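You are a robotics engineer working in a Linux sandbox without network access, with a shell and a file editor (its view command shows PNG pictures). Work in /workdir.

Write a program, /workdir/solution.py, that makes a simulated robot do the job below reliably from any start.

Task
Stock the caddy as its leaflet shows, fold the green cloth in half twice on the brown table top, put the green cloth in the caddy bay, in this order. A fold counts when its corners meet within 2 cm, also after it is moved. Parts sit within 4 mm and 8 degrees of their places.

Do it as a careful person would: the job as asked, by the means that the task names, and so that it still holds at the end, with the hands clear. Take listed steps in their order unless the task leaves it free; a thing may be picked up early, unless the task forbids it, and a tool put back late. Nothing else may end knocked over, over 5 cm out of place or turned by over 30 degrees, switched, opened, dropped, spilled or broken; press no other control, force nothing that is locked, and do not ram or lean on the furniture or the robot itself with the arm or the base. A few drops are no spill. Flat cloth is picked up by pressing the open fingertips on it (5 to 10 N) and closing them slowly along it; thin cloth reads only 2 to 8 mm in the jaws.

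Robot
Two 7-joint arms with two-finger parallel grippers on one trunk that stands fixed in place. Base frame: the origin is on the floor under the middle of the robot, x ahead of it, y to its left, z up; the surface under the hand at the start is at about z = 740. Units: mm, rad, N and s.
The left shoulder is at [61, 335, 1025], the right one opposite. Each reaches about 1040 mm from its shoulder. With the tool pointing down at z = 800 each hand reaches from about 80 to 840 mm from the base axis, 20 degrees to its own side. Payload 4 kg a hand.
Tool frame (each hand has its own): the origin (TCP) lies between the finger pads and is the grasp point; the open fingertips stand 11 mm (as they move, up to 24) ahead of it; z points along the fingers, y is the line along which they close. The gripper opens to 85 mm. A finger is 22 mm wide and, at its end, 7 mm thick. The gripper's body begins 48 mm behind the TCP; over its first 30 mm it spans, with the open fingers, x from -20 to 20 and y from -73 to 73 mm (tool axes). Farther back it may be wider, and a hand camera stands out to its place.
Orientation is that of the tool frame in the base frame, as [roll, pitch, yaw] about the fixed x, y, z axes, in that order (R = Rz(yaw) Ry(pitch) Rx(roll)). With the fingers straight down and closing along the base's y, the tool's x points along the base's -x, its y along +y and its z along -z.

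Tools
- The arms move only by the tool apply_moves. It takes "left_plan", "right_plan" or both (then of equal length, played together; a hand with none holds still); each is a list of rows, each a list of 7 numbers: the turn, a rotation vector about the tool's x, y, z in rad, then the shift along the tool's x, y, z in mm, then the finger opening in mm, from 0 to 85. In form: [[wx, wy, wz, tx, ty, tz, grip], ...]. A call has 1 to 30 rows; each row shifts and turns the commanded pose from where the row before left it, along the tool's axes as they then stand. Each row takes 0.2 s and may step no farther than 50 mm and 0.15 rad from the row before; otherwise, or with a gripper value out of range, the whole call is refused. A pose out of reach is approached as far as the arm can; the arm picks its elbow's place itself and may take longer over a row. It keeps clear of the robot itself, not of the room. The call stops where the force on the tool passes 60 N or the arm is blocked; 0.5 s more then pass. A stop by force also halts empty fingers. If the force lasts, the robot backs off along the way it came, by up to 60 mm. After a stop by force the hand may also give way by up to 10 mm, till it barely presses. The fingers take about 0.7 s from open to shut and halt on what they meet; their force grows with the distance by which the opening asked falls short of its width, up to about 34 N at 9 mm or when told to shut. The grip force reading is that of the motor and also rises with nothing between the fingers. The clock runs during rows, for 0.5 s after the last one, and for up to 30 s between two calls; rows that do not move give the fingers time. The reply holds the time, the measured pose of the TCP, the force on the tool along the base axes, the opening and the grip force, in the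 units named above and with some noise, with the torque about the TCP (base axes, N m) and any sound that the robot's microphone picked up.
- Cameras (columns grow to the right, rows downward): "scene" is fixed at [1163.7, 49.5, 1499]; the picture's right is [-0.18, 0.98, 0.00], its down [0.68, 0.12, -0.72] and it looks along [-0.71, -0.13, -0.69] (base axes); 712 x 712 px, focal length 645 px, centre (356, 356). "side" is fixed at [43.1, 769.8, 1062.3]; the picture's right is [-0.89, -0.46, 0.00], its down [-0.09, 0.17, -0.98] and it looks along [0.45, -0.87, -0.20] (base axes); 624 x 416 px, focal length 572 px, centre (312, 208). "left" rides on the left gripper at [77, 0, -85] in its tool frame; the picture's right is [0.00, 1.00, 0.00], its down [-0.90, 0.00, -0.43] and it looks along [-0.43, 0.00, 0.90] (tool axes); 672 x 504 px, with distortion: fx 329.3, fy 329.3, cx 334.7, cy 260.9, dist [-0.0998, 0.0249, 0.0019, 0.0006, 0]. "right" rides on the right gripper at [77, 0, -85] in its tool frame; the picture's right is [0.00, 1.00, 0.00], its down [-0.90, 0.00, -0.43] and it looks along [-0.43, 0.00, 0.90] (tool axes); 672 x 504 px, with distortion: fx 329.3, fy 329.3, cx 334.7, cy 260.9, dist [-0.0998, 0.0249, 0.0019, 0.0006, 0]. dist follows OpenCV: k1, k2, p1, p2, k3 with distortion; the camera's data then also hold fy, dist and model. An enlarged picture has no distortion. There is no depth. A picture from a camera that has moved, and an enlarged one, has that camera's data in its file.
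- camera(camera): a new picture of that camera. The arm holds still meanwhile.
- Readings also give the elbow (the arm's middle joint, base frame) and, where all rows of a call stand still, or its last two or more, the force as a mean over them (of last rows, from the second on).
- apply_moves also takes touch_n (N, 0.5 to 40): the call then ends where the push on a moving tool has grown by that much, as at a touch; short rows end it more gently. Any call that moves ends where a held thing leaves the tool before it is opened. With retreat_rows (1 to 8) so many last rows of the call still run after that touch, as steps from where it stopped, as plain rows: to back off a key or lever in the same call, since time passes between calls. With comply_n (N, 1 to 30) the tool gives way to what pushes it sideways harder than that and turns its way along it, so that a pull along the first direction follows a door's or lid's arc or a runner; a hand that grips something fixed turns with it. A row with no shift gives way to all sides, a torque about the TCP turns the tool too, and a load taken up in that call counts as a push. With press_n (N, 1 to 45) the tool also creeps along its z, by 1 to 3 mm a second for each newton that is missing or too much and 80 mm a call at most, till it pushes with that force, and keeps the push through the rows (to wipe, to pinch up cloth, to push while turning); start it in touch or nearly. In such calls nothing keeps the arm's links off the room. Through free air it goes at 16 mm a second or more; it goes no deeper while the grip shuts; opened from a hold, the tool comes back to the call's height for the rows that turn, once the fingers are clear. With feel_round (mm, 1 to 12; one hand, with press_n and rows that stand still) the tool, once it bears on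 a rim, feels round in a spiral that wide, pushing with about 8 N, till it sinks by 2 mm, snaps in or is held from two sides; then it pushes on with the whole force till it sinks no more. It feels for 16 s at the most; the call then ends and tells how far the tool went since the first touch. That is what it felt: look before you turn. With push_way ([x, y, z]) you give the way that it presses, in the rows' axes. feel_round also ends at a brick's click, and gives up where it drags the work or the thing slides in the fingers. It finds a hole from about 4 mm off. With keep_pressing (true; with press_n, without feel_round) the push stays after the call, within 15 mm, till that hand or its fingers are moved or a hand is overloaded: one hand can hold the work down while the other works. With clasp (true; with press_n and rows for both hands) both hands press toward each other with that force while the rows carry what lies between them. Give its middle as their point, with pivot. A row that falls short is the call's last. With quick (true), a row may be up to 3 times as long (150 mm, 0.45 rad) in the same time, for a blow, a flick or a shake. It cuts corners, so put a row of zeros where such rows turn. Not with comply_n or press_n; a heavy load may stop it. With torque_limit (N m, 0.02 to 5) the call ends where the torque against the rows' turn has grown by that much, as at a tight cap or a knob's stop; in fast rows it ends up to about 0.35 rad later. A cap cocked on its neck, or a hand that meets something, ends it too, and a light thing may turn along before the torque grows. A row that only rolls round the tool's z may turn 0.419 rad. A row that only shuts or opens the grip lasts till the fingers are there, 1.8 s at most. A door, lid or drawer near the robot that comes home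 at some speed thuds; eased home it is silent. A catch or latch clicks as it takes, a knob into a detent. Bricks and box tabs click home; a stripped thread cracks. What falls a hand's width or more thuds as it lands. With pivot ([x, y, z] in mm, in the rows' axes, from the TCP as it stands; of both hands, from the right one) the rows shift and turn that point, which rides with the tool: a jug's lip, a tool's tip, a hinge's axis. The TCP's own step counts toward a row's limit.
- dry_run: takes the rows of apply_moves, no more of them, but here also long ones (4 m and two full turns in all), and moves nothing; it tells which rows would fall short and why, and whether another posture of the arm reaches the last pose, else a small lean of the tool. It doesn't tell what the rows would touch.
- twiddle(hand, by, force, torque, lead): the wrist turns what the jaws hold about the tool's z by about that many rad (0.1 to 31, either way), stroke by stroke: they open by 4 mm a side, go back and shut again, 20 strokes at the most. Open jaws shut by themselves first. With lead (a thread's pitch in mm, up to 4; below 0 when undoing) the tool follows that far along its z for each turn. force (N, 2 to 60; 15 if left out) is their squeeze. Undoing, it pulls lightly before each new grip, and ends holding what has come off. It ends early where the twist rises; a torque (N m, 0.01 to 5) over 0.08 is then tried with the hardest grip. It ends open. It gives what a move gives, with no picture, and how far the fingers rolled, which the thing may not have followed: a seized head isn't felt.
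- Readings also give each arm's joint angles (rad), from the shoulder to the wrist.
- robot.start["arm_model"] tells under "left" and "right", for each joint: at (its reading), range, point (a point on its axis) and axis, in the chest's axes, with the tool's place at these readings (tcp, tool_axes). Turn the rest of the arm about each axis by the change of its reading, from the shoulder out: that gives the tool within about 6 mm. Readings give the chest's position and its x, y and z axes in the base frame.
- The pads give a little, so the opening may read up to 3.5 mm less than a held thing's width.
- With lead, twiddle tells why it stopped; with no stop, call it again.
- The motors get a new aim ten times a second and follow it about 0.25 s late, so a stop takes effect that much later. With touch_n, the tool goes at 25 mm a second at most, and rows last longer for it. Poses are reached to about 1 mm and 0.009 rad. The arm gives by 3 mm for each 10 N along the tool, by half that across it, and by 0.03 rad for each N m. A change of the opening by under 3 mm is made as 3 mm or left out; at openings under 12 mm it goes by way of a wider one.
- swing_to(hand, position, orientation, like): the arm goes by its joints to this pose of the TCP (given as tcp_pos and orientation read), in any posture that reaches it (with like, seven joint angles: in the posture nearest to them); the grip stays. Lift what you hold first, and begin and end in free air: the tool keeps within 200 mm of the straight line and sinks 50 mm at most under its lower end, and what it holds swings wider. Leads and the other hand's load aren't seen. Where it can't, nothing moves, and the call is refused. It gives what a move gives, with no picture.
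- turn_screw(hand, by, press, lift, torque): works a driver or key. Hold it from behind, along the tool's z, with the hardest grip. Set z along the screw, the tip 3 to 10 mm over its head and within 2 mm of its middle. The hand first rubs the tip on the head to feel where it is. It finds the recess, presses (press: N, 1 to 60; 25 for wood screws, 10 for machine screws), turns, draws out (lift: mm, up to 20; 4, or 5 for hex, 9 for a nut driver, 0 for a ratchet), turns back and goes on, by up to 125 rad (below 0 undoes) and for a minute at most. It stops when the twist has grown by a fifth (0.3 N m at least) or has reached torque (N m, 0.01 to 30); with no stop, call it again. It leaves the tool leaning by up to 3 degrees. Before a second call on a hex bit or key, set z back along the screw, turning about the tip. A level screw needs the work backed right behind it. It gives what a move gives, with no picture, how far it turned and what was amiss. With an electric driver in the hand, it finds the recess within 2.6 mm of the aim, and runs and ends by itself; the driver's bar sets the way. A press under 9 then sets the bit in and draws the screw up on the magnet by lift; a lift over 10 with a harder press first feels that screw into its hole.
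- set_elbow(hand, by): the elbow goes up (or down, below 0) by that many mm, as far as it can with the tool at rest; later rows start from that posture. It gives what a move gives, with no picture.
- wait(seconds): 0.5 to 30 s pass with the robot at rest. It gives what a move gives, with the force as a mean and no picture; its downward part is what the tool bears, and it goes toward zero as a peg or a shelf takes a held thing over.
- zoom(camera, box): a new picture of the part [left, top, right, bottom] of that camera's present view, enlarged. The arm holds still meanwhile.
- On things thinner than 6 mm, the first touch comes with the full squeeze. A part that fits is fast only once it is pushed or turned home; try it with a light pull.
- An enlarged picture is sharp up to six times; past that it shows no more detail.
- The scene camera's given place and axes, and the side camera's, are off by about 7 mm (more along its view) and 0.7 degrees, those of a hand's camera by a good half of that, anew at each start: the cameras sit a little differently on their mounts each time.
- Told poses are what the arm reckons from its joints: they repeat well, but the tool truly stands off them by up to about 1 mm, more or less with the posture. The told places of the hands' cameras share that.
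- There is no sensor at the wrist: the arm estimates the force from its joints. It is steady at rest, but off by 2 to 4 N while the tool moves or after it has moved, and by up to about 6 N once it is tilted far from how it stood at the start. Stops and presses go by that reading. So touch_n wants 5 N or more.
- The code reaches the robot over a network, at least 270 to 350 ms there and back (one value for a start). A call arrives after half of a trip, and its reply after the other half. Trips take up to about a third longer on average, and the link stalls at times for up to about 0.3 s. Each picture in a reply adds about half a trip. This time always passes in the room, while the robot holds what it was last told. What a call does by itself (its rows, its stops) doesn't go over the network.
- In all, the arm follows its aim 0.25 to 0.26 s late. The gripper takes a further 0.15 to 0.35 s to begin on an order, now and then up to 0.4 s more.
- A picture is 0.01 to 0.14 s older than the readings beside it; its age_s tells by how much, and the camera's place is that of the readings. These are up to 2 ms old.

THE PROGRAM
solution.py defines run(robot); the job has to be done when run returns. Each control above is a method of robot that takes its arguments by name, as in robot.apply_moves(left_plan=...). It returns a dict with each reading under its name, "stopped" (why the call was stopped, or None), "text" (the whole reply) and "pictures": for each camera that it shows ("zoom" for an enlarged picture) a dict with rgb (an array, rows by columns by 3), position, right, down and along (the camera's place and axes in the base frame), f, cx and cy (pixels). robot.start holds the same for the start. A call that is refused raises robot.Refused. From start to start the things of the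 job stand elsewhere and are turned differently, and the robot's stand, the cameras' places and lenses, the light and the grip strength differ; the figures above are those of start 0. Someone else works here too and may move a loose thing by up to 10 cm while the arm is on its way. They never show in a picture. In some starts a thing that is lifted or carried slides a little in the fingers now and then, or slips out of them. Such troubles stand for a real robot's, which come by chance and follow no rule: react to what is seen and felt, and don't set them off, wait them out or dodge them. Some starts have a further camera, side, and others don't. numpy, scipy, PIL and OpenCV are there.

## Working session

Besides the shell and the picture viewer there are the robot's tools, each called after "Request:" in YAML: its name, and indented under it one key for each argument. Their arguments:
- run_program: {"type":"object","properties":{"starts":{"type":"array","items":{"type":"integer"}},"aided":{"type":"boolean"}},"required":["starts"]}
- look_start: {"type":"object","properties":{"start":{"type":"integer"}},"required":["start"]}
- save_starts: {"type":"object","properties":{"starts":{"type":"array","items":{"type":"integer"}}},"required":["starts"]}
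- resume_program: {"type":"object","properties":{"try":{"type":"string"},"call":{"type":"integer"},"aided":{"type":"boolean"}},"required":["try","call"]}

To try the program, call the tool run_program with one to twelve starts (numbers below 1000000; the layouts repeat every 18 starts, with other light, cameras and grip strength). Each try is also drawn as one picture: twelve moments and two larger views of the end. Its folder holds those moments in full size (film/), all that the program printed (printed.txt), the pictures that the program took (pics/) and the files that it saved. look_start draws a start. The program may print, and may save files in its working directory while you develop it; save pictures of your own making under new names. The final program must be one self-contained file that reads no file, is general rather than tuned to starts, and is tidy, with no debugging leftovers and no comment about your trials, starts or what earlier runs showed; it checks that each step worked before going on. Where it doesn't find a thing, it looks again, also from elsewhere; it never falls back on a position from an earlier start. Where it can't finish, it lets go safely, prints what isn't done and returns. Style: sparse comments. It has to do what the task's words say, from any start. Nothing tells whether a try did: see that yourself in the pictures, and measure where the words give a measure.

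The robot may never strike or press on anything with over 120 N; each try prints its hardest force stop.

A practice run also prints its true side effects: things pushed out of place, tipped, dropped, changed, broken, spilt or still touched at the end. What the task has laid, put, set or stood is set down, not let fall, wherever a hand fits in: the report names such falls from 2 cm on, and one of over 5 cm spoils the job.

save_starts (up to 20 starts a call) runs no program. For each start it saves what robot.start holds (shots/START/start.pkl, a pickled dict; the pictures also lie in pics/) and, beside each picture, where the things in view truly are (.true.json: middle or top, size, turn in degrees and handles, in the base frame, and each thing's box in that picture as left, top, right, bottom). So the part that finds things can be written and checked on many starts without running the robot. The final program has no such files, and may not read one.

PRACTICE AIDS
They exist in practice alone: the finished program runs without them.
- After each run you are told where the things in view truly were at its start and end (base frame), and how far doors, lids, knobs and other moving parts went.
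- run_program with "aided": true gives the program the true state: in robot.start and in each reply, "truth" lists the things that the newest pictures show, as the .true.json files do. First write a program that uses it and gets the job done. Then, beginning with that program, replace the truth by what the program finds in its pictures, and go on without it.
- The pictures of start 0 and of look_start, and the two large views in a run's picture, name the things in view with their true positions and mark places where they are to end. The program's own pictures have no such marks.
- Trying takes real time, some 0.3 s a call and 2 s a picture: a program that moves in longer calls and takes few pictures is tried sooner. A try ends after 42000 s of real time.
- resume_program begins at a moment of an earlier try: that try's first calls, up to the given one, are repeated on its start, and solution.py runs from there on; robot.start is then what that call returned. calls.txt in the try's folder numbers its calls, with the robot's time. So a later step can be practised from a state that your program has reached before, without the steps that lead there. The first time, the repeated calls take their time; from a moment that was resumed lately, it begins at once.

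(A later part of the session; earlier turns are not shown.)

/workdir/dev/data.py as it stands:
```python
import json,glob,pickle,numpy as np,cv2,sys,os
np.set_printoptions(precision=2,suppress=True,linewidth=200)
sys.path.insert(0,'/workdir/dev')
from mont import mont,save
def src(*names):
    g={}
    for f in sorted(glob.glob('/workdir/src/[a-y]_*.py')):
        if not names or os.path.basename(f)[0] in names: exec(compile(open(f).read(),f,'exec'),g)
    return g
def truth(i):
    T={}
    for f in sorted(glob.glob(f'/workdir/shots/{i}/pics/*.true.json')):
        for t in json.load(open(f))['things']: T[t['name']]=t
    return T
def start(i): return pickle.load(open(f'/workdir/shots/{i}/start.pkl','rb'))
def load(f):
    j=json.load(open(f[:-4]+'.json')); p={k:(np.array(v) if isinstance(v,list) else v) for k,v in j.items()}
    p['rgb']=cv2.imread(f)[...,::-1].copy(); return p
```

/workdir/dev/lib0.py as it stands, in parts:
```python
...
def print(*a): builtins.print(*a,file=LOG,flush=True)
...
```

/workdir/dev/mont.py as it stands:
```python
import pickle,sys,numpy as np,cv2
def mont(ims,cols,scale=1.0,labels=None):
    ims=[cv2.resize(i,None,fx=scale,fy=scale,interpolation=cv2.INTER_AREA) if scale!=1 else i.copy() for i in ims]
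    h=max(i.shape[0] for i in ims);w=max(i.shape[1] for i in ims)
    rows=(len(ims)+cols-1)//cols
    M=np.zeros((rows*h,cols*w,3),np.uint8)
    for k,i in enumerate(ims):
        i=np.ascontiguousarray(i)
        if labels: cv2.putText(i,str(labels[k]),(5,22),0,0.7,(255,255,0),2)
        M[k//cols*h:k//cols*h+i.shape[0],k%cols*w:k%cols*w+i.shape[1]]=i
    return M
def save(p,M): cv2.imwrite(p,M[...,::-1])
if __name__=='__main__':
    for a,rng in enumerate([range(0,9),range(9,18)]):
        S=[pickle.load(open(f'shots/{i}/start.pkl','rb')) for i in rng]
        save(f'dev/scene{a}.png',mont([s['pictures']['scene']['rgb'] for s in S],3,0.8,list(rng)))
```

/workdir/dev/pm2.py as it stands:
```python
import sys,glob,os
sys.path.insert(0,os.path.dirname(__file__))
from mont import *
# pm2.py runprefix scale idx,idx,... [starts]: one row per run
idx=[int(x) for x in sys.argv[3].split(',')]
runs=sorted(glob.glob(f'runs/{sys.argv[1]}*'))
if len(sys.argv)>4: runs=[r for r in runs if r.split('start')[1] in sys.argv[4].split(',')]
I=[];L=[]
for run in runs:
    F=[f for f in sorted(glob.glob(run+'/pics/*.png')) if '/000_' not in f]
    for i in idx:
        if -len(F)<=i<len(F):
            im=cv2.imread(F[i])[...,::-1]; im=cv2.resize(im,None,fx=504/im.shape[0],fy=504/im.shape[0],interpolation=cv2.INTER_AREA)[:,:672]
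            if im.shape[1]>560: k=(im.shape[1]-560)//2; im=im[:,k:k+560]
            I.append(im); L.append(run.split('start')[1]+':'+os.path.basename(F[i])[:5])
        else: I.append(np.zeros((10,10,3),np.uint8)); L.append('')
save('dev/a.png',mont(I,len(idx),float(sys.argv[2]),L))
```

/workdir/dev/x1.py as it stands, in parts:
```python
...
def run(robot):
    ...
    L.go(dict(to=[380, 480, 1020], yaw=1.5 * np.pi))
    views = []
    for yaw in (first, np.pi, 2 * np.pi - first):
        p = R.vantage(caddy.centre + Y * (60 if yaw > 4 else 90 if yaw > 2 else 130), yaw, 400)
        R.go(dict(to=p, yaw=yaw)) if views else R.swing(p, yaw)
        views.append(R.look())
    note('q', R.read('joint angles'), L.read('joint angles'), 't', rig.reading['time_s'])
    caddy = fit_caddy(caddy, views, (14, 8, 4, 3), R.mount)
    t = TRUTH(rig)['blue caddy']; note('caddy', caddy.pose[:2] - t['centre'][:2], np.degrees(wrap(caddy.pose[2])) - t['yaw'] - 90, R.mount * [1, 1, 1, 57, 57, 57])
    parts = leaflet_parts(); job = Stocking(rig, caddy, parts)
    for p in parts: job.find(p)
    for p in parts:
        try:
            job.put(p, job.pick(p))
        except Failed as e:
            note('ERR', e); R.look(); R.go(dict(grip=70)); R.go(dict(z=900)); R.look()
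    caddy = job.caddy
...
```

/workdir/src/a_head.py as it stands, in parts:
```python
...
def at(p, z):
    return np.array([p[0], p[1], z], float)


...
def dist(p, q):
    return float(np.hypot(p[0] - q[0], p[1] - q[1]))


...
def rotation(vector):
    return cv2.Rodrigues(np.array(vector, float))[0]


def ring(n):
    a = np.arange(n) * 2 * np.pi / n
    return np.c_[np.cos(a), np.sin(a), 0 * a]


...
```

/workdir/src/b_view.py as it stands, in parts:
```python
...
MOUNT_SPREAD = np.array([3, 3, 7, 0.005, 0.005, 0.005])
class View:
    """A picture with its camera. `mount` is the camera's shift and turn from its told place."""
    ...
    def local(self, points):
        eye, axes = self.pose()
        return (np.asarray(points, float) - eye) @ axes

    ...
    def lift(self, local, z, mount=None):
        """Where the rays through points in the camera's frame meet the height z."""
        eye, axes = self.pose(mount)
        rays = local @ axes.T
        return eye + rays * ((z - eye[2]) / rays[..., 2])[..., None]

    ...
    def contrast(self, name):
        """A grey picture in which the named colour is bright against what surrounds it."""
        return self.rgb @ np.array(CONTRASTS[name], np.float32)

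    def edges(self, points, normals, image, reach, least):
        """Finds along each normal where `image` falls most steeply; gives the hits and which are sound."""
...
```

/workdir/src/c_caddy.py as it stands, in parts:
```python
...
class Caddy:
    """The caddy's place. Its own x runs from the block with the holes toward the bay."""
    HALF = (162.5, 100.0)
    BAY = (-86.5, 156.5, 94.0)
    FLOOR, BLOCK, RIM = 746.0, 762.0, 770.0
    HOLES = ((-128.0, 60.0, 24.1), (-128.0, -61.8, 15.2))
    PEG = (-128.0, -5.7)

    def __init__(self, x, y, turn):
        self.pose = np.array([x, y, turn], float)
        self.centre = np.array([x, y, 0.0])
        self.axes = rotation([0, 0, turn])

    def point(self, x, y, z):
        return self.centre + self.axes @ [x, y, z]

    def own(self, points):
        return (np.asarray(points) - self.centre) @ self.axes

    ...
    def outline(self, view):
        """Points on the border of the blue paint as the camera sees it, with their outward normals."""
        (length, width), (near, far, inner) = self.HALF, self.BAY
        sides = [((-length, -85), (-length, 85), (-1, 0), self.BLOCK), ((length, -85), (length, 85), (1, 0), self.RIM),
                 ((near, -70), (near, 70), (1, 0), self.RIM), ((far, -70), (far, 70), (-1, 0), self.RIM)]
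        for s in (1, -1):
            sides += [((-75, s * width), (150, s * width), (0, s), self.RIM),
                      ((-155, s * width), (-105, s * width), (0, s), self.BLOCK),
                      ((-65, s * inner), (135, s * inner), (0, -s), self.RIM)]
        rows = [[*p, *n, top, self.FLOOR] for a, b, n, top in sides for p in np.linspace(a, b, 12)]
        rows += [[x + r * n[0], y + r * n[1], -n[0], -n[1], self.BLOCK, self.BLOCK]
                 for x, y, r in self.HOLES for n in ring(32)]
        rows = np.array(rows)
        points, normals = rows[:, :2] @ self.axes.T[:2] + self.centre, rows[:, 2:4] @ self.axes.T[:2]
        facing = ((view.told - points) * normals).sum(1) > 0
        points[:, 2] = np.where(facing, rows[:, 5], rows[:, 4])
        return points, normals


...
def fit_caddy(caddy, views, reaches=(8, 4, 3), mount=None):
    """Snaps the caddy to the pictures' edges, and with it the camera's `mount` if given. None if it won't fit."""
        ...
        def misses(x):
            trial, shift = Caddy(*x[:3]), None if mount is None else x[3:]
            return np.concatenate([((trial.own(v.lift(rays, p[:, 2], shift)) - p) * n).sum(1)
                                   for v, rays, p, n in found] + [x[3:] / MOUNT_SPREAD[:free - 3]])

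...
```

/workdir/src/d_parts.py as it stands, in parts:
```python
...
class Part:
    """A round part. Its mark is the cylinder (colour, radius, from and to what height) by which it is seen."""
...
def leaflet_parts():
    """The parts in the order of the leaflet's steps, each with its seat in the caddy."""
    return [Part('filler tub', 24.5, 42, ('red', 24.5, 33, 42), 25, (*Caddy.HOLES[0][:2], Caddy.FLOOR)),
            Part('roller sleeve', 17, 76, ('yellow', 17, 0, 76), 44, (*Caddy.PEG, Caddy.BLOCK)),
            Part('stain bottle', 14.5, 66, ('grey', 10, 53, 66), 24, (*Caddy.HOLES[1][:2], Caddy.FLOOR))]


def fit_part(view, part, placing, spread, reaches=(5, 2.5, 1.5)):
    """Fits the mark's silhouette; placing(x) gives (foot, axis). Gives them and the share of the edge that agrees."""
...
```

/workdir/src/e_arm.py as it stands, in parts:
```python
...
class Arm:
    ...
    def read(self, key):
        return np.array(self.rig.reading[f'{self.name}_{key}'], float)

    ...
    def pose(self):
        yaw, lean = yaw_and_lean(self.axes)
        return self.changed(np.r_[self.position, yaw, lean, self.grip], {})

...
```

```bash
cd /workdir; for s in 20 29; do grep -E '^(VAR|pinch|fold|down|regrasp|atwall|over|laid|bay)' runs/012_start$s/log.txt | cut -c1-140; done; ls runs/012_start24/pics/*.png | tail -14 | xargs -n1 basename | tr '\n' ' '; python3 dev/pm2.py 012 0.62 -10,-9,-8,-7,-6 20,24,29
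```

```text
VAR 45 20 -0.04 7 6 0.6
pinch left t 131.3 [560.5 265.5 765.4] F [-0.1 -0.7  7.3] w 2.5 4.8
pinch right t 131.3 [489.4 -19.2 765.8] F [ 1.3 -0.5  6.5] w 2.9 4.9
fold1 [[610, -66, 741], [612, -56, 742], [611, 308, 743], [612, 300, 743]] [ 10   8 366 364 374 356] 757.0 0.54 t 145.1 wall 853
pinch left t 158.6 [549.9 -18.5 765.5] F [-1.2 -1.2  7. ] w 6.5 15.2
pinched [[604, -46, 751], [604, -44, 757], [611, 303, 743], [612, 295, 743]] [  6   8 341 347 349 339] 764.0 0.5 t 158.6 wall 953
down [[607, 241, 759], [603, 241, 760], [611, 304, 743], [612, 296, 743]] [ 4  8 57 66 65 58] 793.0 0.27 t 164.6 wall 1065
fold2 [[608, 297, 757], [607, 302, 749], [611, 305, 743], [612, 296, 742]] [ 9  9 16  8 16 10] 768.0 0.27 t 170.1 wall 1123
pinch right t 184.2 [539.9 165.7 767.1] F [ 1.4 -3.7  6.3] w 10.4 27.1
regrasp [[612, 306, 756], [608, 311, 749], [612, 313, 743], [614, 305, 742]] [ 9  8 14  7 15 11] 772.0 0.24 t 184.2 wall 1238
atwall [[625, -102, 759], [609, -77, 749], [613, -71, 743], [613, -79, 742]] [31  8 31  9 37  8] 813.0 0.25 t 190.7 wall 1347
over [[626, -217, 778], [606, -199, 749], [608, -190, 741], [608, -196, 743]] [40  6 45 12 49  7] 811.0 0.26 t 193.3 wall 1390
laid [[625, -285, 763], [603, -255, 758], [605, -247, 763], [605, -250, 751]] [38 12 42 10 43  9] 787.0 0.27 t 195.6 wall 1428
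bay [[625, -285, 763], [603, -255, 758], [605, -247, 763], [605, -250, 751]] [38 12 42 10 43  9] 778.0 0.28 t 199.9 wall 1473
VAR 45 14 -0.04 14 4 0.6
pinch left t 119.7 [525.3 232.9 765.2] F [ 1.3 -0.4  7.8] w 1.9 33.8
pinch right t 119.7 [569.8 -57.  765.5] F [-1.4 -1.4  7.2] w 2.3 8.8
fold1 [[632, -99, 741], [632, -90, 743], [633, 274, 743], [634, 266, 743]] [  9   8 365 364 373 356] 757.0 0.54 t 132.6 wall 862
pinch left t 145.1 [571.8 -54.9 765.6] F [-0.3 -3.8 13.3] w 6.5 16.6
pinched [[624, -85, 751], [624, -83, 756], [633, 270, 743], [634, 263, 743]] [  5   7 348 353 355 346] 766.0 0.51 t 145.1 wall 961
down [[627, 209, 759], [625, 213, 760], [634, 272, 743], [634, 264, 742]] [ 5  8 58 62 65 55] 789.0 0.27 t 150.9 wall 1070
fold2 [[630, 275, 758], [625, 283, 750], [632, 284, 743], [632, 276, 742]] [12  8 16 10 18 13] 767.0 0.28 t 155.5 wall 1125
pinch right t 167.9 [561.  140.1 766.7] F [ 2.8 -3.3  6.1] w 8.7 31.6
regrasp [[637, 279, 758], [631, 285, 749], [638, 285, 743], [638, 277, 742]] [12  8 16  9 16 13] 772.0 0.24 t 167.9 wall 1227
atwall [[660, -115, 759], [648, -100, 749], [652, -96, 743], [652, -104, 742]] [22  8 22  8 26  9] 815.0 0.23 t 174.3 wall 1345
over [[673, -231, 779], [659, -225, 754], [661, -216, 743], [659, -222, 743]] [29  6 40 14 41 11] 806.0 0.25 t 176.9 wall 1390
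laid [[676, -296, 765], [661, -279, 754], [663, -267, 750], [662, -274, 748]] [25  7 31 13 35  8] 786.0 0.26 t 179.2 wall 1435
bay [[676, -296, 765], [661, -279, 754], [663, -267, 750], [662, -274, 748]] [25  7 31 13 35  8] 775.0 0.28 t 182.9 wall 1483
068_right.png 071_right.png 078_zoom.png 084_left.png 087_left.png 091_left.png 094_left.png 098_left.png 101_right.png 105_right.png 108_zoom.png 110_zoom.png 112_zoom.png 117_right.png 
```

View /workdir/dev/a.png

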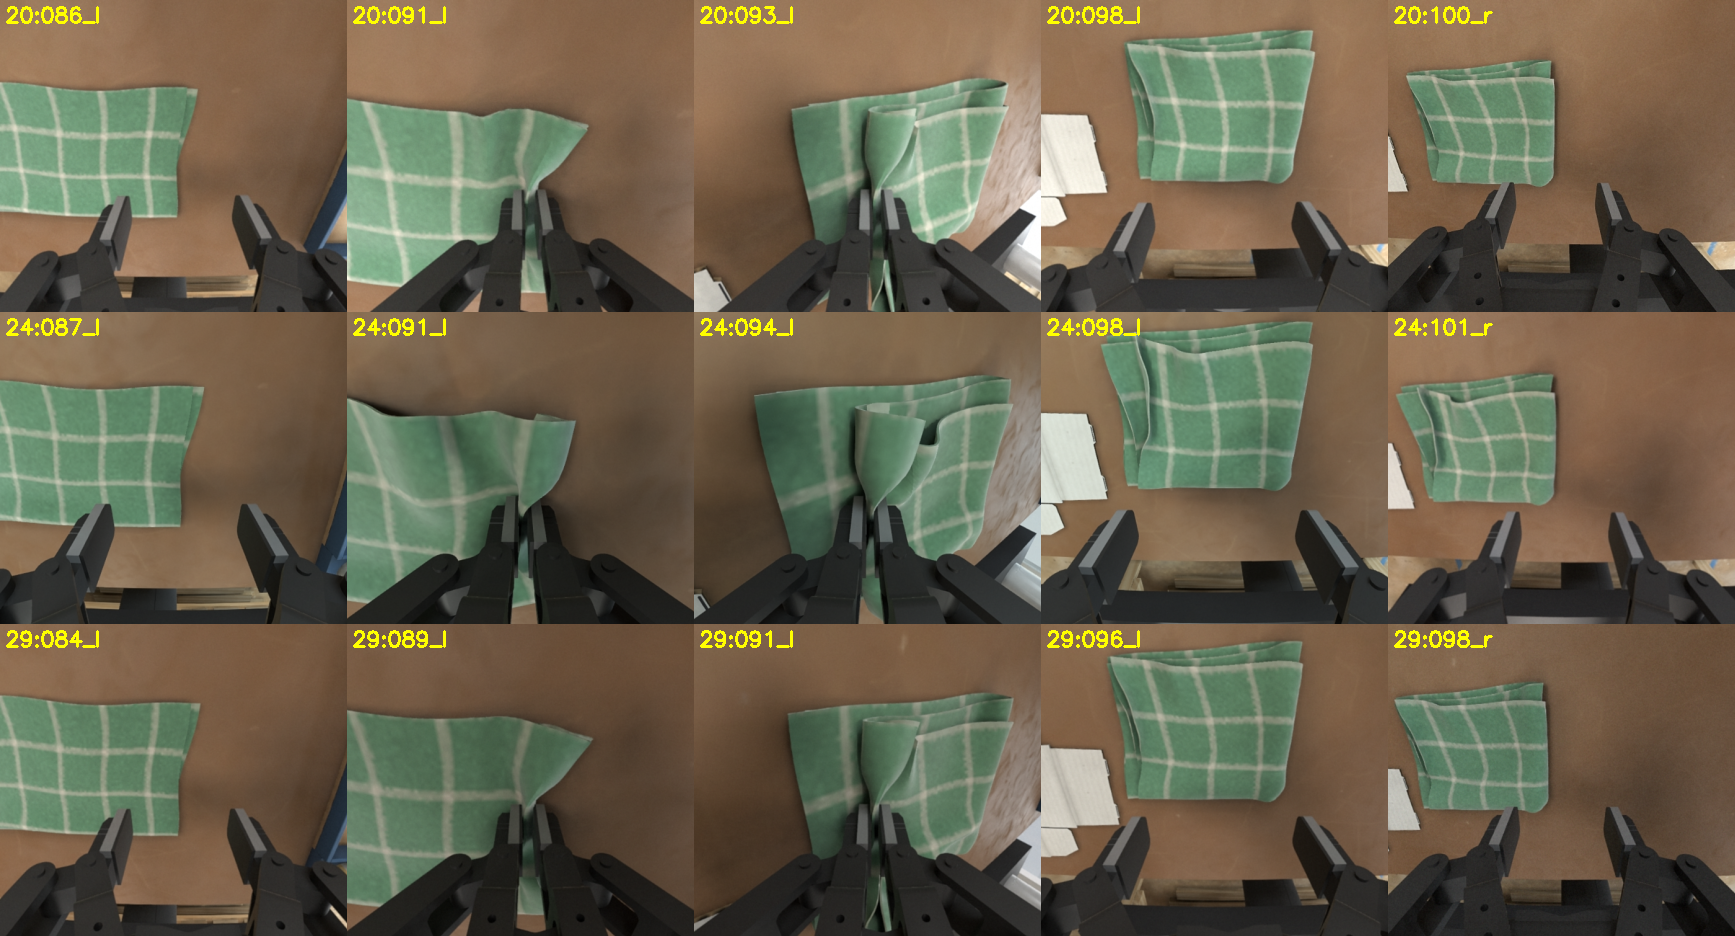

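```bash
cd /workdir; python3 dev/pm2.py 012 0.62 -5,-4,-3,-2,-1 20,24,29
```

```text
(no output)
```

View /workdir/dev/a.png

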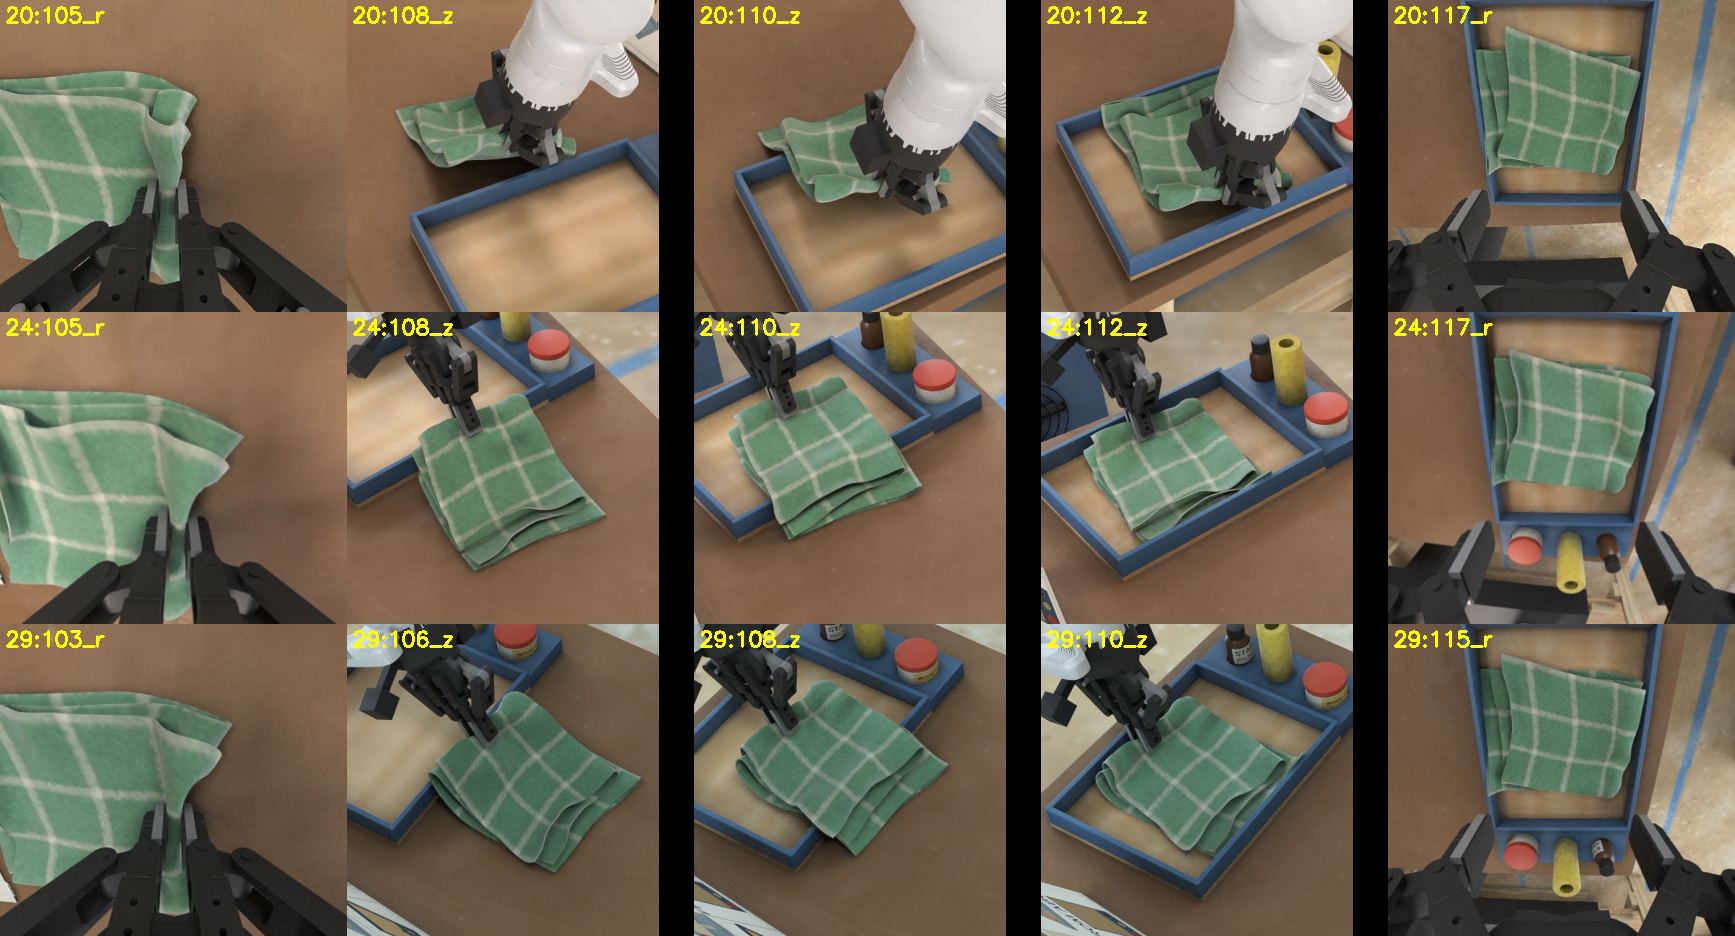

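```bash
cd /workdir/dev
cat >> data.py <<'E'
def kept(run):
    K=pickle.load(open(f'/workdir/runs/{run}/kept.pkl','rb'))
    F=[f for f in sorted(glob.glob(f'/workdir/runs/{run}/pics/*.png')) if '/000_' not in f and (f.endswith('left.png') or f.endswith('right.png'))]
    for k,f in zip(K,F): k['pic']['rgb']=cv2.imread(f)[...,::-1].copy(); k['file']=f
    return K[:len(F)]
E
cat > t5.py <<'E'
from data import *
globals().update(src())
G0=np.array([770,762,-128,60,24.1,-128,-61.8,15.2,100,94,-162.5,-86.5,156.5,162.5,0,0,746])
def model(G):
    zw,zb,uL,vL,rL,uS,vS,rS,hw,iw,u0,u1,u2,u3,_,_,zf=G; E=[]
    def side(a,b,n,top,bot):
        for t in np.linspace(0,1,12): E.append([*(np.array(a)*(1-t)+np.array(b)*t),*n,top,bot])
    for s in (1,-1):
        side((-75,s*hw),(150,s*hw),(0,s),zw,zf); side((-155,s*hw),(-105,s*hw),(0,s),zb,zf); side((-65,s*iw),(135,s*iw),(0,-s),zw,zf)
    side((u0,-85),(u0,85),(-1,0),zb,zf); side((u3,-85),(u3,85),(1,0),zw,zf); side((u1,-70),(u1,70),(1,0),zw,zf); side((u2,-70),(u2,70),(-1,0),zw,zf)
    for u,v,r in ((uL,vL,rL),(uS,vS,rS)):
        for n in ring(24): E.append([u+r*n[0],v+r*n[1],-n[0],-n[1],zb,zb])
    return np.array(E)
def world(E,c,view):
    R=rotation([0,0,c[2]]); P=np.c_[E[:,:2],0*E[:,0]]@R.T+at(c,0); N=np.c_[E[:,2:4],0*E[:,0]]@R.T
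    P[:,2]=np.where(((view.told-P)*N).sum(1)>0,E[:,5],E[:,4]); return P,N
runs=['012_start%d'%s for s in (20,22,24,27,29,30,32)]
V=[];C=[];M=[]
for i,r in enumerate(runs):
    K=kept(r); c=K[3]['truth']['blue caddy']; C.append([*c['centre'][:2],np.radians(c['yaw']+90)]); M.append(K[8]['mount'])
    for j in (3,4,5,8): V.append((i,View(K[j]['pic'],grip=K[j]['width']),j))
    V.append((i,View(load(f'../runs/{r}/pics/000_right.png'),grip=85),0))
C=np.array(C); n=len(runs); ng=len(G0); x=np.r_[G0,np.c_[C,M].ravel()]
from scipy.sparse import lil_matrix
for reach in (6,4,3):
    G=x[:ng]; S=x[ng:].reshape(-1,9); O=[]; E=model(G)
    for i,v,j in V:
        v.mount=S[i,3:]; P,N=world(E,S[i],v); H,ok=v.edges(P,N,v.contrast('blue'),reach,22); O.append((v.local(H[ok]),ok))
    def res(x,split=False):
        G=x[:ng]; S=x[ng:].reshape(-1,9); R=[]; E=model(G)
        for (i,v,j),(L,ok) in zip(V,O):
            P,N=world(E,S[i],v); L2=L*[1+G[15]/100,1+G[15]/100,1]
            R.append(((v.lift(L2,P[ok,2],S[i,3:])-P[ok])*N[ok]).sum(1)-G[14]*L[:,2]/329)
        if split: return R
        R.append((S[:,3:]/MOUNT_SPREAD).ravel()*.5); R.append((G-G0)*.05); R.append([(G[10]+G[13])*5])
        return np.concatenate(R)
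    m=len(res(x)); A=lil_matrix((m,len(x)),dtype=int); k=0
    for (i,v,j),(L,ok) in zip(V,O): e=k+len(L); A[k:e,:ng]=1; A[k:e,ng+9*i:ng+9*i+9]=1; k=e
    for i in range(n): A[k+6*i:k+6*i+6,ng+9*i+3:ng+9*i+9]=1
    A[k+6*n:,:ng]=1
    r=least_squares(res,x,jac_sparsity=A,loss='soft_l1',f_scale=.4,x_scale='jac',max_nfev=40,tr_options=dict(atol=1e-10,btol=1e-10,maxiter=2000)); x=r.x
    print(reach,np.median(abs(r.fun)),x[:ng])
S=x[ng:].reshape(-1,9); print(np.c_[S[:,:3]-C,S[:,3:]]*[1,1,57,1,1,1,57,57,57])
R=res(x,True); print(np.array([np.median(abs(r)) if len(r) else 0 for r in R]).reshape(n,-1)); print(np.array([len(r) for r in R]).reshape(n,-1))
A=np.full((len(V),len(E)),np.nan)
for a,r,(L,ok) in zip(A,R,O): a[ok]=r
print(np.nanmedian(A,0)[:120].reshape(-1,12).mean(1))
E
python3 t5.py
```

```text
6 0.19807381178101252 [ 768.79  761.02 -127.57   60.07   24.43 -127.67  -62.1    15.49   99.84   94.53 -162.49  -86.96  157.16  162.49    0.21    0.28  745.99]
4 0.22910839408428788 [ 768.23  760.45 -127.58   60.08   24.49 -127.66  -62.09   15.56   99.81   94.48 -162.45  -86.9   157.11  162.45    0.22    0.29  745.49]
3 0.25107480282242817 [ 768.47  760.67 -127.58   60.08   24.48 -127.66  -62.1    15.56   99.82   94.48 -162.44  -86.9   157.06  162.44    0.22    0.3   745.7 ]
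[[-0.45  0.21 -0.43  3.88  1.98 -9.17 -0.2  -0.18 -0.38]
 [-1.71  0.65  0.05 -0.56  0.63  8.39  0.06 -0.33 -0.04]
 [ 1.3   0.9   0.43 -2.87 -6.74  2.74  0.19 -0.05 -0.52]
 [-0.87 -0.5  -0.05  2.57  4.25 -1.94  0.17  0.16  0.11]
 [-0.82 -0.54  0.24 -0.41  2.91 -2.52  0.16 -0.03 -0.09]
 [-0.01  0.86 -0.08 -2.77 -0.8   8.59  0.03  0.05  0.08]
 [ 0.37  0.07 -0.34  0.24  0.21  3.13  0.61 -0.06 -0.24]]
[[0.31 0.21 0.24 0.16 0.25]
 [0.34 0.24 0.17 0.14 0.23]
 [0.27 0.35 0.32 0.1  0.4 ]
 [0.27 0.24 0.22 0.12 0.31]
 [0.26 0.26 0.32 0.12 0.24]
 [0.28 0.27 0.21 0.38 0.26]
 [0.35 0.34 0.27 0.11 0.36]]
[[164 166 114  84 163]
 [163 162 106  77 165]
 [104 156 164  82 166]
 [167 166 113  86 155]
 [111 164 165  82 163]
 [164 162 113  75 159]
 [153 159 119  80 126]]
[ 0.05  0.04  0.07 -0.07 -0.   -0.03 -0.    0.01  0.03  0.03]
```

```bash
cd /workdir/dev; cat > t6.py <<'E'
from data import *
I=[];L=[]
for s in (29,27):
    K=kept(f'012_start{s}')
    for j in range(6,18):
        I.append(K[j]['pic']['rgb'][:440,110:560]); L.append(f'{s}:{j}')
save('a.png',mont(I[:12]+I[12:18],6,0.62,L))
E
python3 t6.py
```

```text
(no output)
```

View /workdir/dev/a.png

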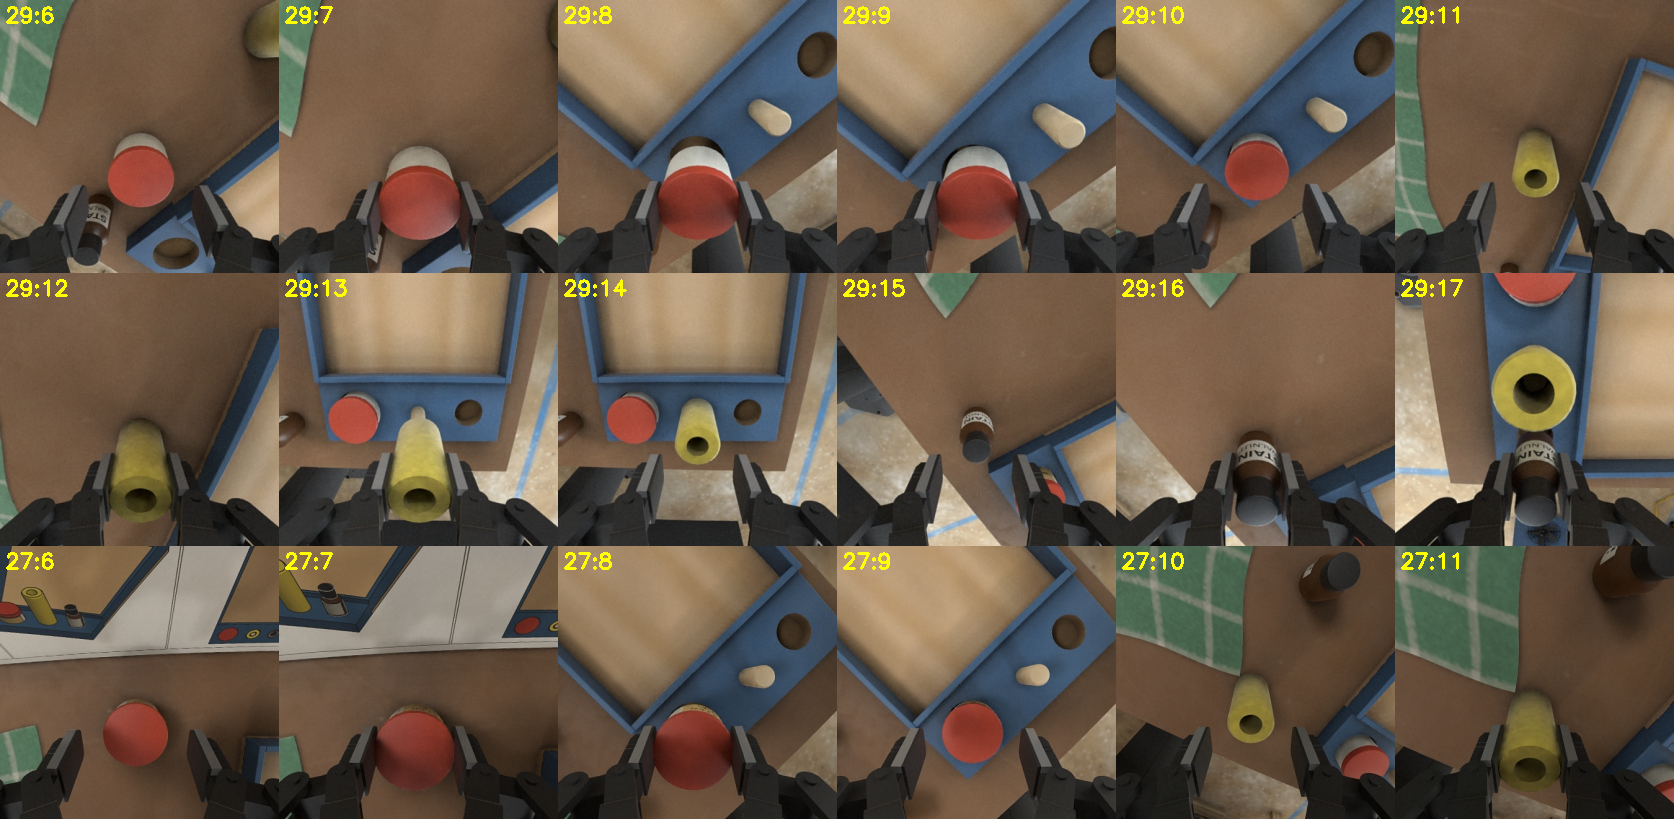

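```bash
cd /workdir; python3 - <<'E'
s=open('src/c_caddy.py').read()
s=s.replace("BAY = (-86.5, 156.5, 94.0)","BAY = (-86.8, 157.0, 94.4)").replace("HOLES = ((-128.0, 60.0, 24.1), (-128.0, -61.8, 15.2))","HOLES = ((-127.6, 60.1, 24.4), (-127.6, -62.0, 15.5))").replace("PEG = (-128.0, -5.7)","PEG = (-127.6, -5.5)")
s=s.replace("points[:, 2] = np.where(facing, rows[:, 5], rows[:, 4])\n        return points, normals","points[:, 2] = np.where(facing, rows[:, 5], rows[:, 4])\n        return points + normals * view.local(points)[:, 2:] * 0.2 / view.focal[0], normals")
s=s.replace("[x[3:] / MOUNT_SPREAD[:free - 3]])","[x[3:] / MOUNT_SPREAD[:free - 3]] * 4)")
open('src/c_caddy.py','w').write(s)
E
cd dev; cat > t7.py <<'E'
from data import *
globals().update(src())
runs=['012_start%d'%s for s in (20,22,24,27,29,30,32)]
D={0:[],1:[],2:[]}; PG=[]
for r in runs:
    K=kept(r); c=K[3]['truth']['blue caddy']; m=np.zeros(6); tp=np.r_[c['centre'][:2],np.radians(c['yaw']+90)]
    V=[View(K[j]['pic'],m,K[j]['width']) for j in (3,4,5)]+[View(load(f'../runs/{r}/pics/000_right.png'),m,85)]
    k=fit_caddy(Caddy(*tp),V,(12,6,4,3),m); print(r,(k.pose-tp)*[1,1,57],m*[1,1,1,57,57,57])
    v=View(K[8]['pic'],m,K[8]['width']); k2=fit_caddy(k,[v],(4,3,2)); 
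    peg=Part('peg',7,45,('blue',7,0,45),0,None); v.contrast=lambda n: v.rgb@np.array([1,0,-1],np.float32)
    best=max(((*fit_part(v,Part('peg',7,45,('blue',rr,0,45),0,None),lambda x:(k2.point(-128+x[0],-5+x[1],762),Z),np.array([5,5.])),rr) for rr in (6.5,6.75,7,7.25,7.5,8)),key=lambda o:o[2])
    PG.append(np.r_[k2.own(best[0])[:2],best[2:]])
    for j in range(6,22):
        if j>=len(K) or K[j]['hand']!='right': break
        v=View(K[j]['pic'],m,K[j]['width'])
        for n,p in enumerate(leaflet_parts()):
            P=np.array(K[j]['truth'][p.name]['centre'])
            if dist(P,K[j]['pos'])<12:
                z=P[2]-p.height/2; z=min((740,746,762,z+.4),key=lambda a:abs(a-z)+(a==z+.4)*.3); D[n].append((v,at(P,z),r,j))
print(np.array(PG))
for n,p in enumerate(leaflet_parts()):
    mark=np.array([(24.5,33,42),(17.3,1,76),(11.7,51,66)][n],float); F=np.array([d[1] for d in D[n]]); F0=F.copy(); ways=ring(60)
    for reach in (4,2.5,1.5):
        O=[]
        def ext(v,f,mark):
            rims=p.rims(f,Z,tuple(mark)); d=v.local(rims); o=d/d[:,2:]@ways.T; return rims[o.argmax(0)],o.max(0),d[:,2].mean()
        for (v,_,_,_),f in zip(D[n],F):
            P,_,dep=ext(v,f,mark); H,ok=v.edges(P,ways@v.pose()[1].T,v.contrast(p.tone),reach,7); d=v.local(H); O.append(((d/d[:,2:]*ways).sum(1),ok,dep))
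        def res(x,split=False):
            R=[((ext(d[0],at(f,d[1][2]),x[:3])[1]-s)*dep)[ok] for d,f,(s,ok,dep) in zip(D[n],x[3:].reshape(-1,2),O)]
            return R if split else np.concatenate(R+[(x[3:]-F0[:,:2].ravel())*.3,[(x[2]-p.height)*2]])
        r=least_squares(res,np.r_[mark,F[:,:2].ravel()],loss='soft_l1',f_scale=.3,max_nfev=8); mark=r.x[:3]; F[:,:2]=r.x[3:].reshape(-1,2)
    print(p.name,mark,np.median(abs(r.fun)))
    E=np.array([(f-f0)@View.__dict__['pose'](d[0])[1][:,:2] for f,f0,d in zip(F,F0,D[n])]); print(' err cam frame mean',E.mean(0),'sd',E.std(0))
    A=np.full((len(O),60),np.nan)
    for a,rr,o in zip(A,res(r.x,True),O): a[o[1]]=rr
    print(' by way',np.nanmedian(A,0)[::3], '\n seen',np.isfinite(A).mean(0)[::3])
E
python3 t7.py 2>&1 | grep -v Warn; cd ..; grep -h 'in hand' runs/012*/log.txt | paste - - | cut -c1-130 | head -24
```

```text
012_start20 [-0.59  0.16 -0.49] [  3.93   1.89 -11.39  -0.28  -0.21  -0.29]
012_start22 [-1.77  0.55 -0.  ] [-0.87  0.55  6.1  -0.03 -0.29  0.01]
012_start24 [1.28 0.92 0.45] [-2.73 -6.94  0.44  0.09 -0.08 -0.51]
012_start27 [-0.84 -0.56 -0.06] [ 2.49  4.17 -4.11  0.08  0.17  0.1 ]
012_start29 [-0.8  -0.58  0.25] [-0.62  3.02 -4.65  0.09  0.   -0.11]
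012_start30 [-0.08  0.85 -0.13] [-2.04 -1.47  6.27 -0.13 -0.05  0.1 ]
012_start32 [ 0.31  0.07 -0.35] [ 0.47 -0.34  0.75  0.45 -0.1  -0.23]
[[-127.38   -6.13    1.      7.  ]
 [-127.25   -5.92    1.      7.25]
 [-127.04   -6.01    1.      7.  ]
 [-127.63   -6.14    1.      7.  ]
 [-127.29   -5.86    1.      7.25]
 [-127.27   -5.74    0.93    7.25]
 [-127.09   -6.17    1.      7.  ]]
filler tub [24.43 34.23 41.69] 0.10976282246671751
 err cam frame mean [-0.03 -0.32] sd [0.52 0.67]
 by way [ 0.01  0.01 -0.01  0.01 -0.07 -0.02 -0.05  0.02  0.06 -0.01 -0.1   0.01  0.   -0.02  0.02  0.02 -0.    0.05 -0.03 -0.14] 
 seen [0.62 0.48 0.62 0.97 1.   1.   1.   0.93 0.55 0.48 0.48 0.48 0.66 1.   1.   1.   1.   0.9  0.62 0.62]
roller sleeve [16.7   1.71 76.1 ] 0.200898452809901
 err cam frame mean [ 0.1  -0.74] sd [0.59 0.76]
 by way [-0.1   0.29  0.2   0.1  -0.05 -0.11 -0.05  0.02  0.21  0.23  0.15 -0.39  0.03 -0.18  0.12  0.1   0.06  0.07 -0.09 -0.47] 
 seen [0.47 0.47 0.56 0.69 1.   1.   1.   0.84 0.53 0.47 0.47 0.66 0.53 0.56 0.59 0.5  0.69 0.56 0.59 0.53]
stain bottle [10.4  51.31 65.94] 0.09883004502886107
 err cam frame mean [-0.01 -0.26] sd [0.51 0.87]
 by way [-0.04  0.01  0.01  0.02  0.06 -0.    0.01  0.02 -0.    0.1  -0.04 -0.05 -0.06 -0.    0.01 -0.01 -0.05 -0.04  0.02  0.02] 
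 seen [0.34 0.38 0.45 0.62 0.66 0.59 0.66 0.59 0.45 0.31 0.24 0.48 0.52 0.9  1.   1.   0.97 0.69 0.55 0.52]
  in hand [-0.8  0.   1.6] [-0.6 -0.   0. ] 1.0 48.8	  in hand [0.1 0.6 1.1] [-0.3  0.   0. ] 1.0 48.8
  in hand [-0.4 -1.1  0.7] [ 0.8 -0.   0. ] 0.59 34.8	  in hand [-0.7 -1.6  0.4] [0.7 0.  0. ] 0.9 34.8
  in hand [ 3.6  0.  -4.2] [ 0.3 -0.   0. ] 0.85 28.9	  in hand [ 2.4  1.  -4.3] [ 0.3 -0.   0. ] 0.97 28.9
  in hand [-0.2  0.2  1.2] [-0.5 -0.  -0. ] 1.0 48.4	  in hand [-1.2  0.2  0.5] [-0.8  0.  -0. ] 1.0 48.4
  in hand [-2.   0.1  0.7] [ 2.4  0.  -0.3] 0.53 34.7	  in hand [-3.3 -0.2 -0.2] [ 3.7 -0.  -0.5] 0.97 34.7
  in hand [ 3.9 -1.  -3.9] [ 0.2  0.  -0. ] 0.79 28.8	  in hand [ 5.3 -0.  -4.2] [ 0.2 -0.  -0. ] 0.75 28.8
  in hand [-0.2  1.1  1. ] [-2.1  0.   0. ] 1.0 48.8	  in hand [-1.2  0.6  1.1] [-1.4 -0.   0. ] 1.0 48.8
  in hand [-1.9  0.   0.4] [ 1.7  0.  -0.3] 0.56 34.8	  in hand [-0.8 -0.6  0.9] [ 0.8  0.  -0.1] 1.0 34.8
  in hand [ 0.5  0.5 -0. ] [ 0.3 -0.   0. ] 0.71 28.8	  in hand [0.5 1.4 0.4] [ 0.1 -0.   0. ] 0.62 28.8
  in hand [-0.8  0.9  1. ] [-0.3  0.  -0.1] 1.0 48.8	  in hand [-0.1  0.7  1.6] [-0.3 -0.  -0.1] 0.98 48.8
  in hand [-1.5  0.1  0.2] [ 1.4 -0.   0. ] 0.37 34.4	  in hand [-1.1 -0.   0.3] [1.8 0.  0. ] 0.97 34.4
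  in hand [ 3.1  0.9 -4. ] [0.5 0.  0. ] 0.91 28.4	  in hand [  8.2   0.  -11. ] [0.3 0.  0. ] 0.63 28.4
  in hand [-0.7  1.4  0.8] [-1.4 -0.   0. ] 1.0 48.3	  in hand [0.3 1.7 1. ] [-1.3  0.   0. ] 1.0 48.3
  in hand [-1.4  1.5 -0.1] [ 2.3 -0.   0. ] 0.53 34.6	  in hand [-1.3  1.   0.4] [ 1.7 -0.   0. ] 0.89 34.6
  in hand [ 4.1  0.7 -4.4] [ 0.2 -0.  -0. ] 1.03 28.9	  in hand [  8.5   0.  -10.7] [ 0.2 -0.  -0. ] 0.78 28.9
  in hand [ 0.2 -0.3  0.8] [-2.1 -0.   0. ] 1.03 48.7	  in hand [ 0.6 -0.4  1.8] [-1.2  0.   0. ] 1.0 48.7
  in hand [-3.   0.9  0.1] [4.3 0.  0.1] 0.46 34.3	  in hand [-1.8  0.4  0. ] [ 2.5 -0.   0. ] 0.95 34.3
  in hand [ 3.4 -0.  -3.1] [0.1 0.  0. ] 0.71 28.8	  in hand [ 2.7 -0.3 -3.5] [ 0.2 -0.   0. ] 0.92 28.8
  in hand [-0.2 -0.   1. ] [-1.4 -0.   0. ] 1.0 48.3	  in hand [-1.2 -0.6  1.5] [-1.5 -0.   0. ] 1.0 48.3
  in hand [-0.4  0.1  0.1] [0.4 0.  0.2] 0.48 34.0	  in hand [-1.   0.6 -0.2] [0.9 0.  0.4] 1.0 33.7
  in hand [ 3.7  0.5 -3.9] [ 0.2 -0.   0. ] 0.84 28.6	  in hand [-0.  0.  0.] [ 0. -0. -0.] 0.0 28.6
```

```bash
cd /workdir/dev; cat > t8.py <<'E'
from data import *
from scipy.spatial.transform import Rotation
for s in (22,29):
    K=kept(f'012_start{s}'); print(s)
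    for k in K[3:18]:
        p=k['pic']; A=np.array([p['right'],p['down'],p['along']]).T
        print(k['hand'][0],(p['position']-k['pos'])@k['axes'],(k['axes'].T@A).ravel()[[0,1,2,4,5]]*100,p['age_s'])
for i in (0,1,2,20,30):
    S=start(i)
    for h in ('left','right'):
        p=S['pictures'][h]; A=np.array([p['right'],p['down'],p['along']]).T; R=Rotation.from_euler('xyz',S[h+'_orientation']).as_matrix()
        print(i,h,(p['position']-S[h+'_tcp_pos'])@R,(R.T@A).ravel()[[0,1,2,4,5]]*100,p['f'],p['cx'],p['cy'])
E
python3 t8.py
```

```text
22
r [ 77.45  -0.64 -84.83] [ -0.07 -90.28 -43.01  -0.05  -0.07] 0.133
r [ 76.01  -0.33 -84.98] [  0.12 -90.24 -43.1    0.09   0.1 ] 0.128
r [ 76.5    0.33 -85.  ] [  0.05 -90.24 -43.09  -0.01   0.15] 0.118
r [ 77.95   0.18 -85.41] [ -0.1  -90.33 -42.91  -0.09  -0.01] 0.118
r [ 77.61  -0.1  -84.81] [ -0.1  -90.32 -42.92  -0.15   0.1 ] 0.114
r [ 76.5   -0.01 -85.23] [ -0.08 -90.23 -43.11  -0.06  -0.04] 0.129
r [ 76.67   0.28 -84.96] [ -0.12 -90.2  -43.16  -0.26   0.27] 0.106
r [ 77.43   0.64 -85.13] [ -0.06 -90.34 -42.88  -0.07  -0.  ] 0.114
r [ 77.48   0.01 -85.03] [ -0.07 -90.32 -42.94  -0.07  -0.01] 0.125
r [ 76.06  -0.65 -84.92] [  0.15 -90.25 -43.07   0.18  -0.04] 0.107
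r [ 76.06   0.09 -84.79] [ -0.22 -90.24 -43.1   -0.13  -0.24] 0.128
r [ 76.37   0.01 -85.31] [ -0.08 -90.13 -43.32   0.01  -0.23] 0.109
r [ 76.08  -0.37 -85.13] [ -0.26 -90.25 -43.09  -0.18  -0.22] 0.107
r [ 76.2   -0.59 -85.05] [ -0.16 -90.28 -43.    -0.07  -0.22] 0.123
r [ 77.44   0.3  -85.2 ] [ -0.24 -90.34 -42.88  -0.17  -0.17] 0.102
29
r [ 77.47   0.36 -84.75] [ -0.11 -90.27 -43.01  -0.16   0.07] 0.034
r [ 76.47   0.78 -84.84] [ -0.27 -90.18 -43.22  -0.21  -0.18] 0.027
r [ 76.03  -0.35 -85.15] [ -0.09 -90.29 -43.01  -0.01  -0.21] 0.03
r [ 76.25   0.23 -84.85] [  0.01 -90.3  -42.98  -0.02   0.07] 0.02
r [ 76.14   0.37 -84.9 ] [ -0.   -90.19 -43.2    0.03  -0.08] 0.024
r [ 77.16   0.56 -85.  ] [  0.05 -90.25 -43.08   0.05  -0.  ] 0.048
r [ 77.16   0.71 -85.1 ] [ -0.15 -90.25 -43.07  -0.16  -0.02] 0.027
r [ 77.42   1.04 -84.71] [ -0.09 -90.18 -43.21  -0.12   0.04] 0.024
r [ 75.46   1.1  -83.23] [ -0.01 -90.24 -43.07   0.14  -0.32] 0.04
r [ 76.3    0.63 -84.96] [ -0.08 -90.23 -43.12  -0.1    0.01] 0.045
r [ 76.6    0.34 -84.85] [  0.07 -90.18 -43.21   0.13  -0.12] 0.045
r [ 76.69   0.65 -84.65] [ -0.1  -90.21 -43.17  -0.09  -0.03] 0.025
r [ 75.79   0.07 -85.25] [  0.04 -90.26 -43.04   0.04  -0.  ] 0.025
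r [ 76.12  -0.26 -84.95] [  0.06 -90.28 -43.03   0.11  -0.08] 0.034
r [ 75.96  -0.32 -85.  ] [  0.04 -90.26 -43.04   0.02   0.02] 0.031
0 left [ 76.2    0.88 -85.  ] [  0.09 -90.3  -42.96   0.11   0.01] 329.3 334.7 260.9
0 right [ 76.73   0.61 -85.05] [ -0.02 -90.29 -42.99   0.02  -0.08] 329.3 334.7 260.9
1 left [ 76.     0.92 -85.  ] [  0.12 -90.3  -42.96   0.16  -0.06] 329.3 334.7 260.9
1 right [ 76.7    0.43 -84.7 ] [  0.02 -90.29 -42.98   0.01   0.05] 329.3 334.7 260.9
2 left [ 76.8   -1.58 -85.2 ] [  0.11 -90.23 -43.12   0.09   0.05] 329.3 334.7 260.9
2 right [ 76.41  -0.8  -84.88] [  0.11 -90.23 -43.1    0.16  -0.1 ] 329.3 334.7 260.9
20 left [ 77.1    1.02 -85.2 ] [ -0.03 -90.21 -43.15   0.01  -0.08] 329.3 334.7 260.9
20 right [ 76.53   0.5  -83.35] [  0.01 -90.25 -43.08   0.09  -0.18] 329.3 334.7 260.9
30 left [ 77.1   -0.83 -84.9 ] [ -0.04 -90.25 -43.07   0.    -0.09] 329.3 334.7 260.9
30 right [ 76.67  -0.5  -85.05] [  0.06 -90.23 -43.1    0.16  -0.18] 329.3 334.7 260.9
```

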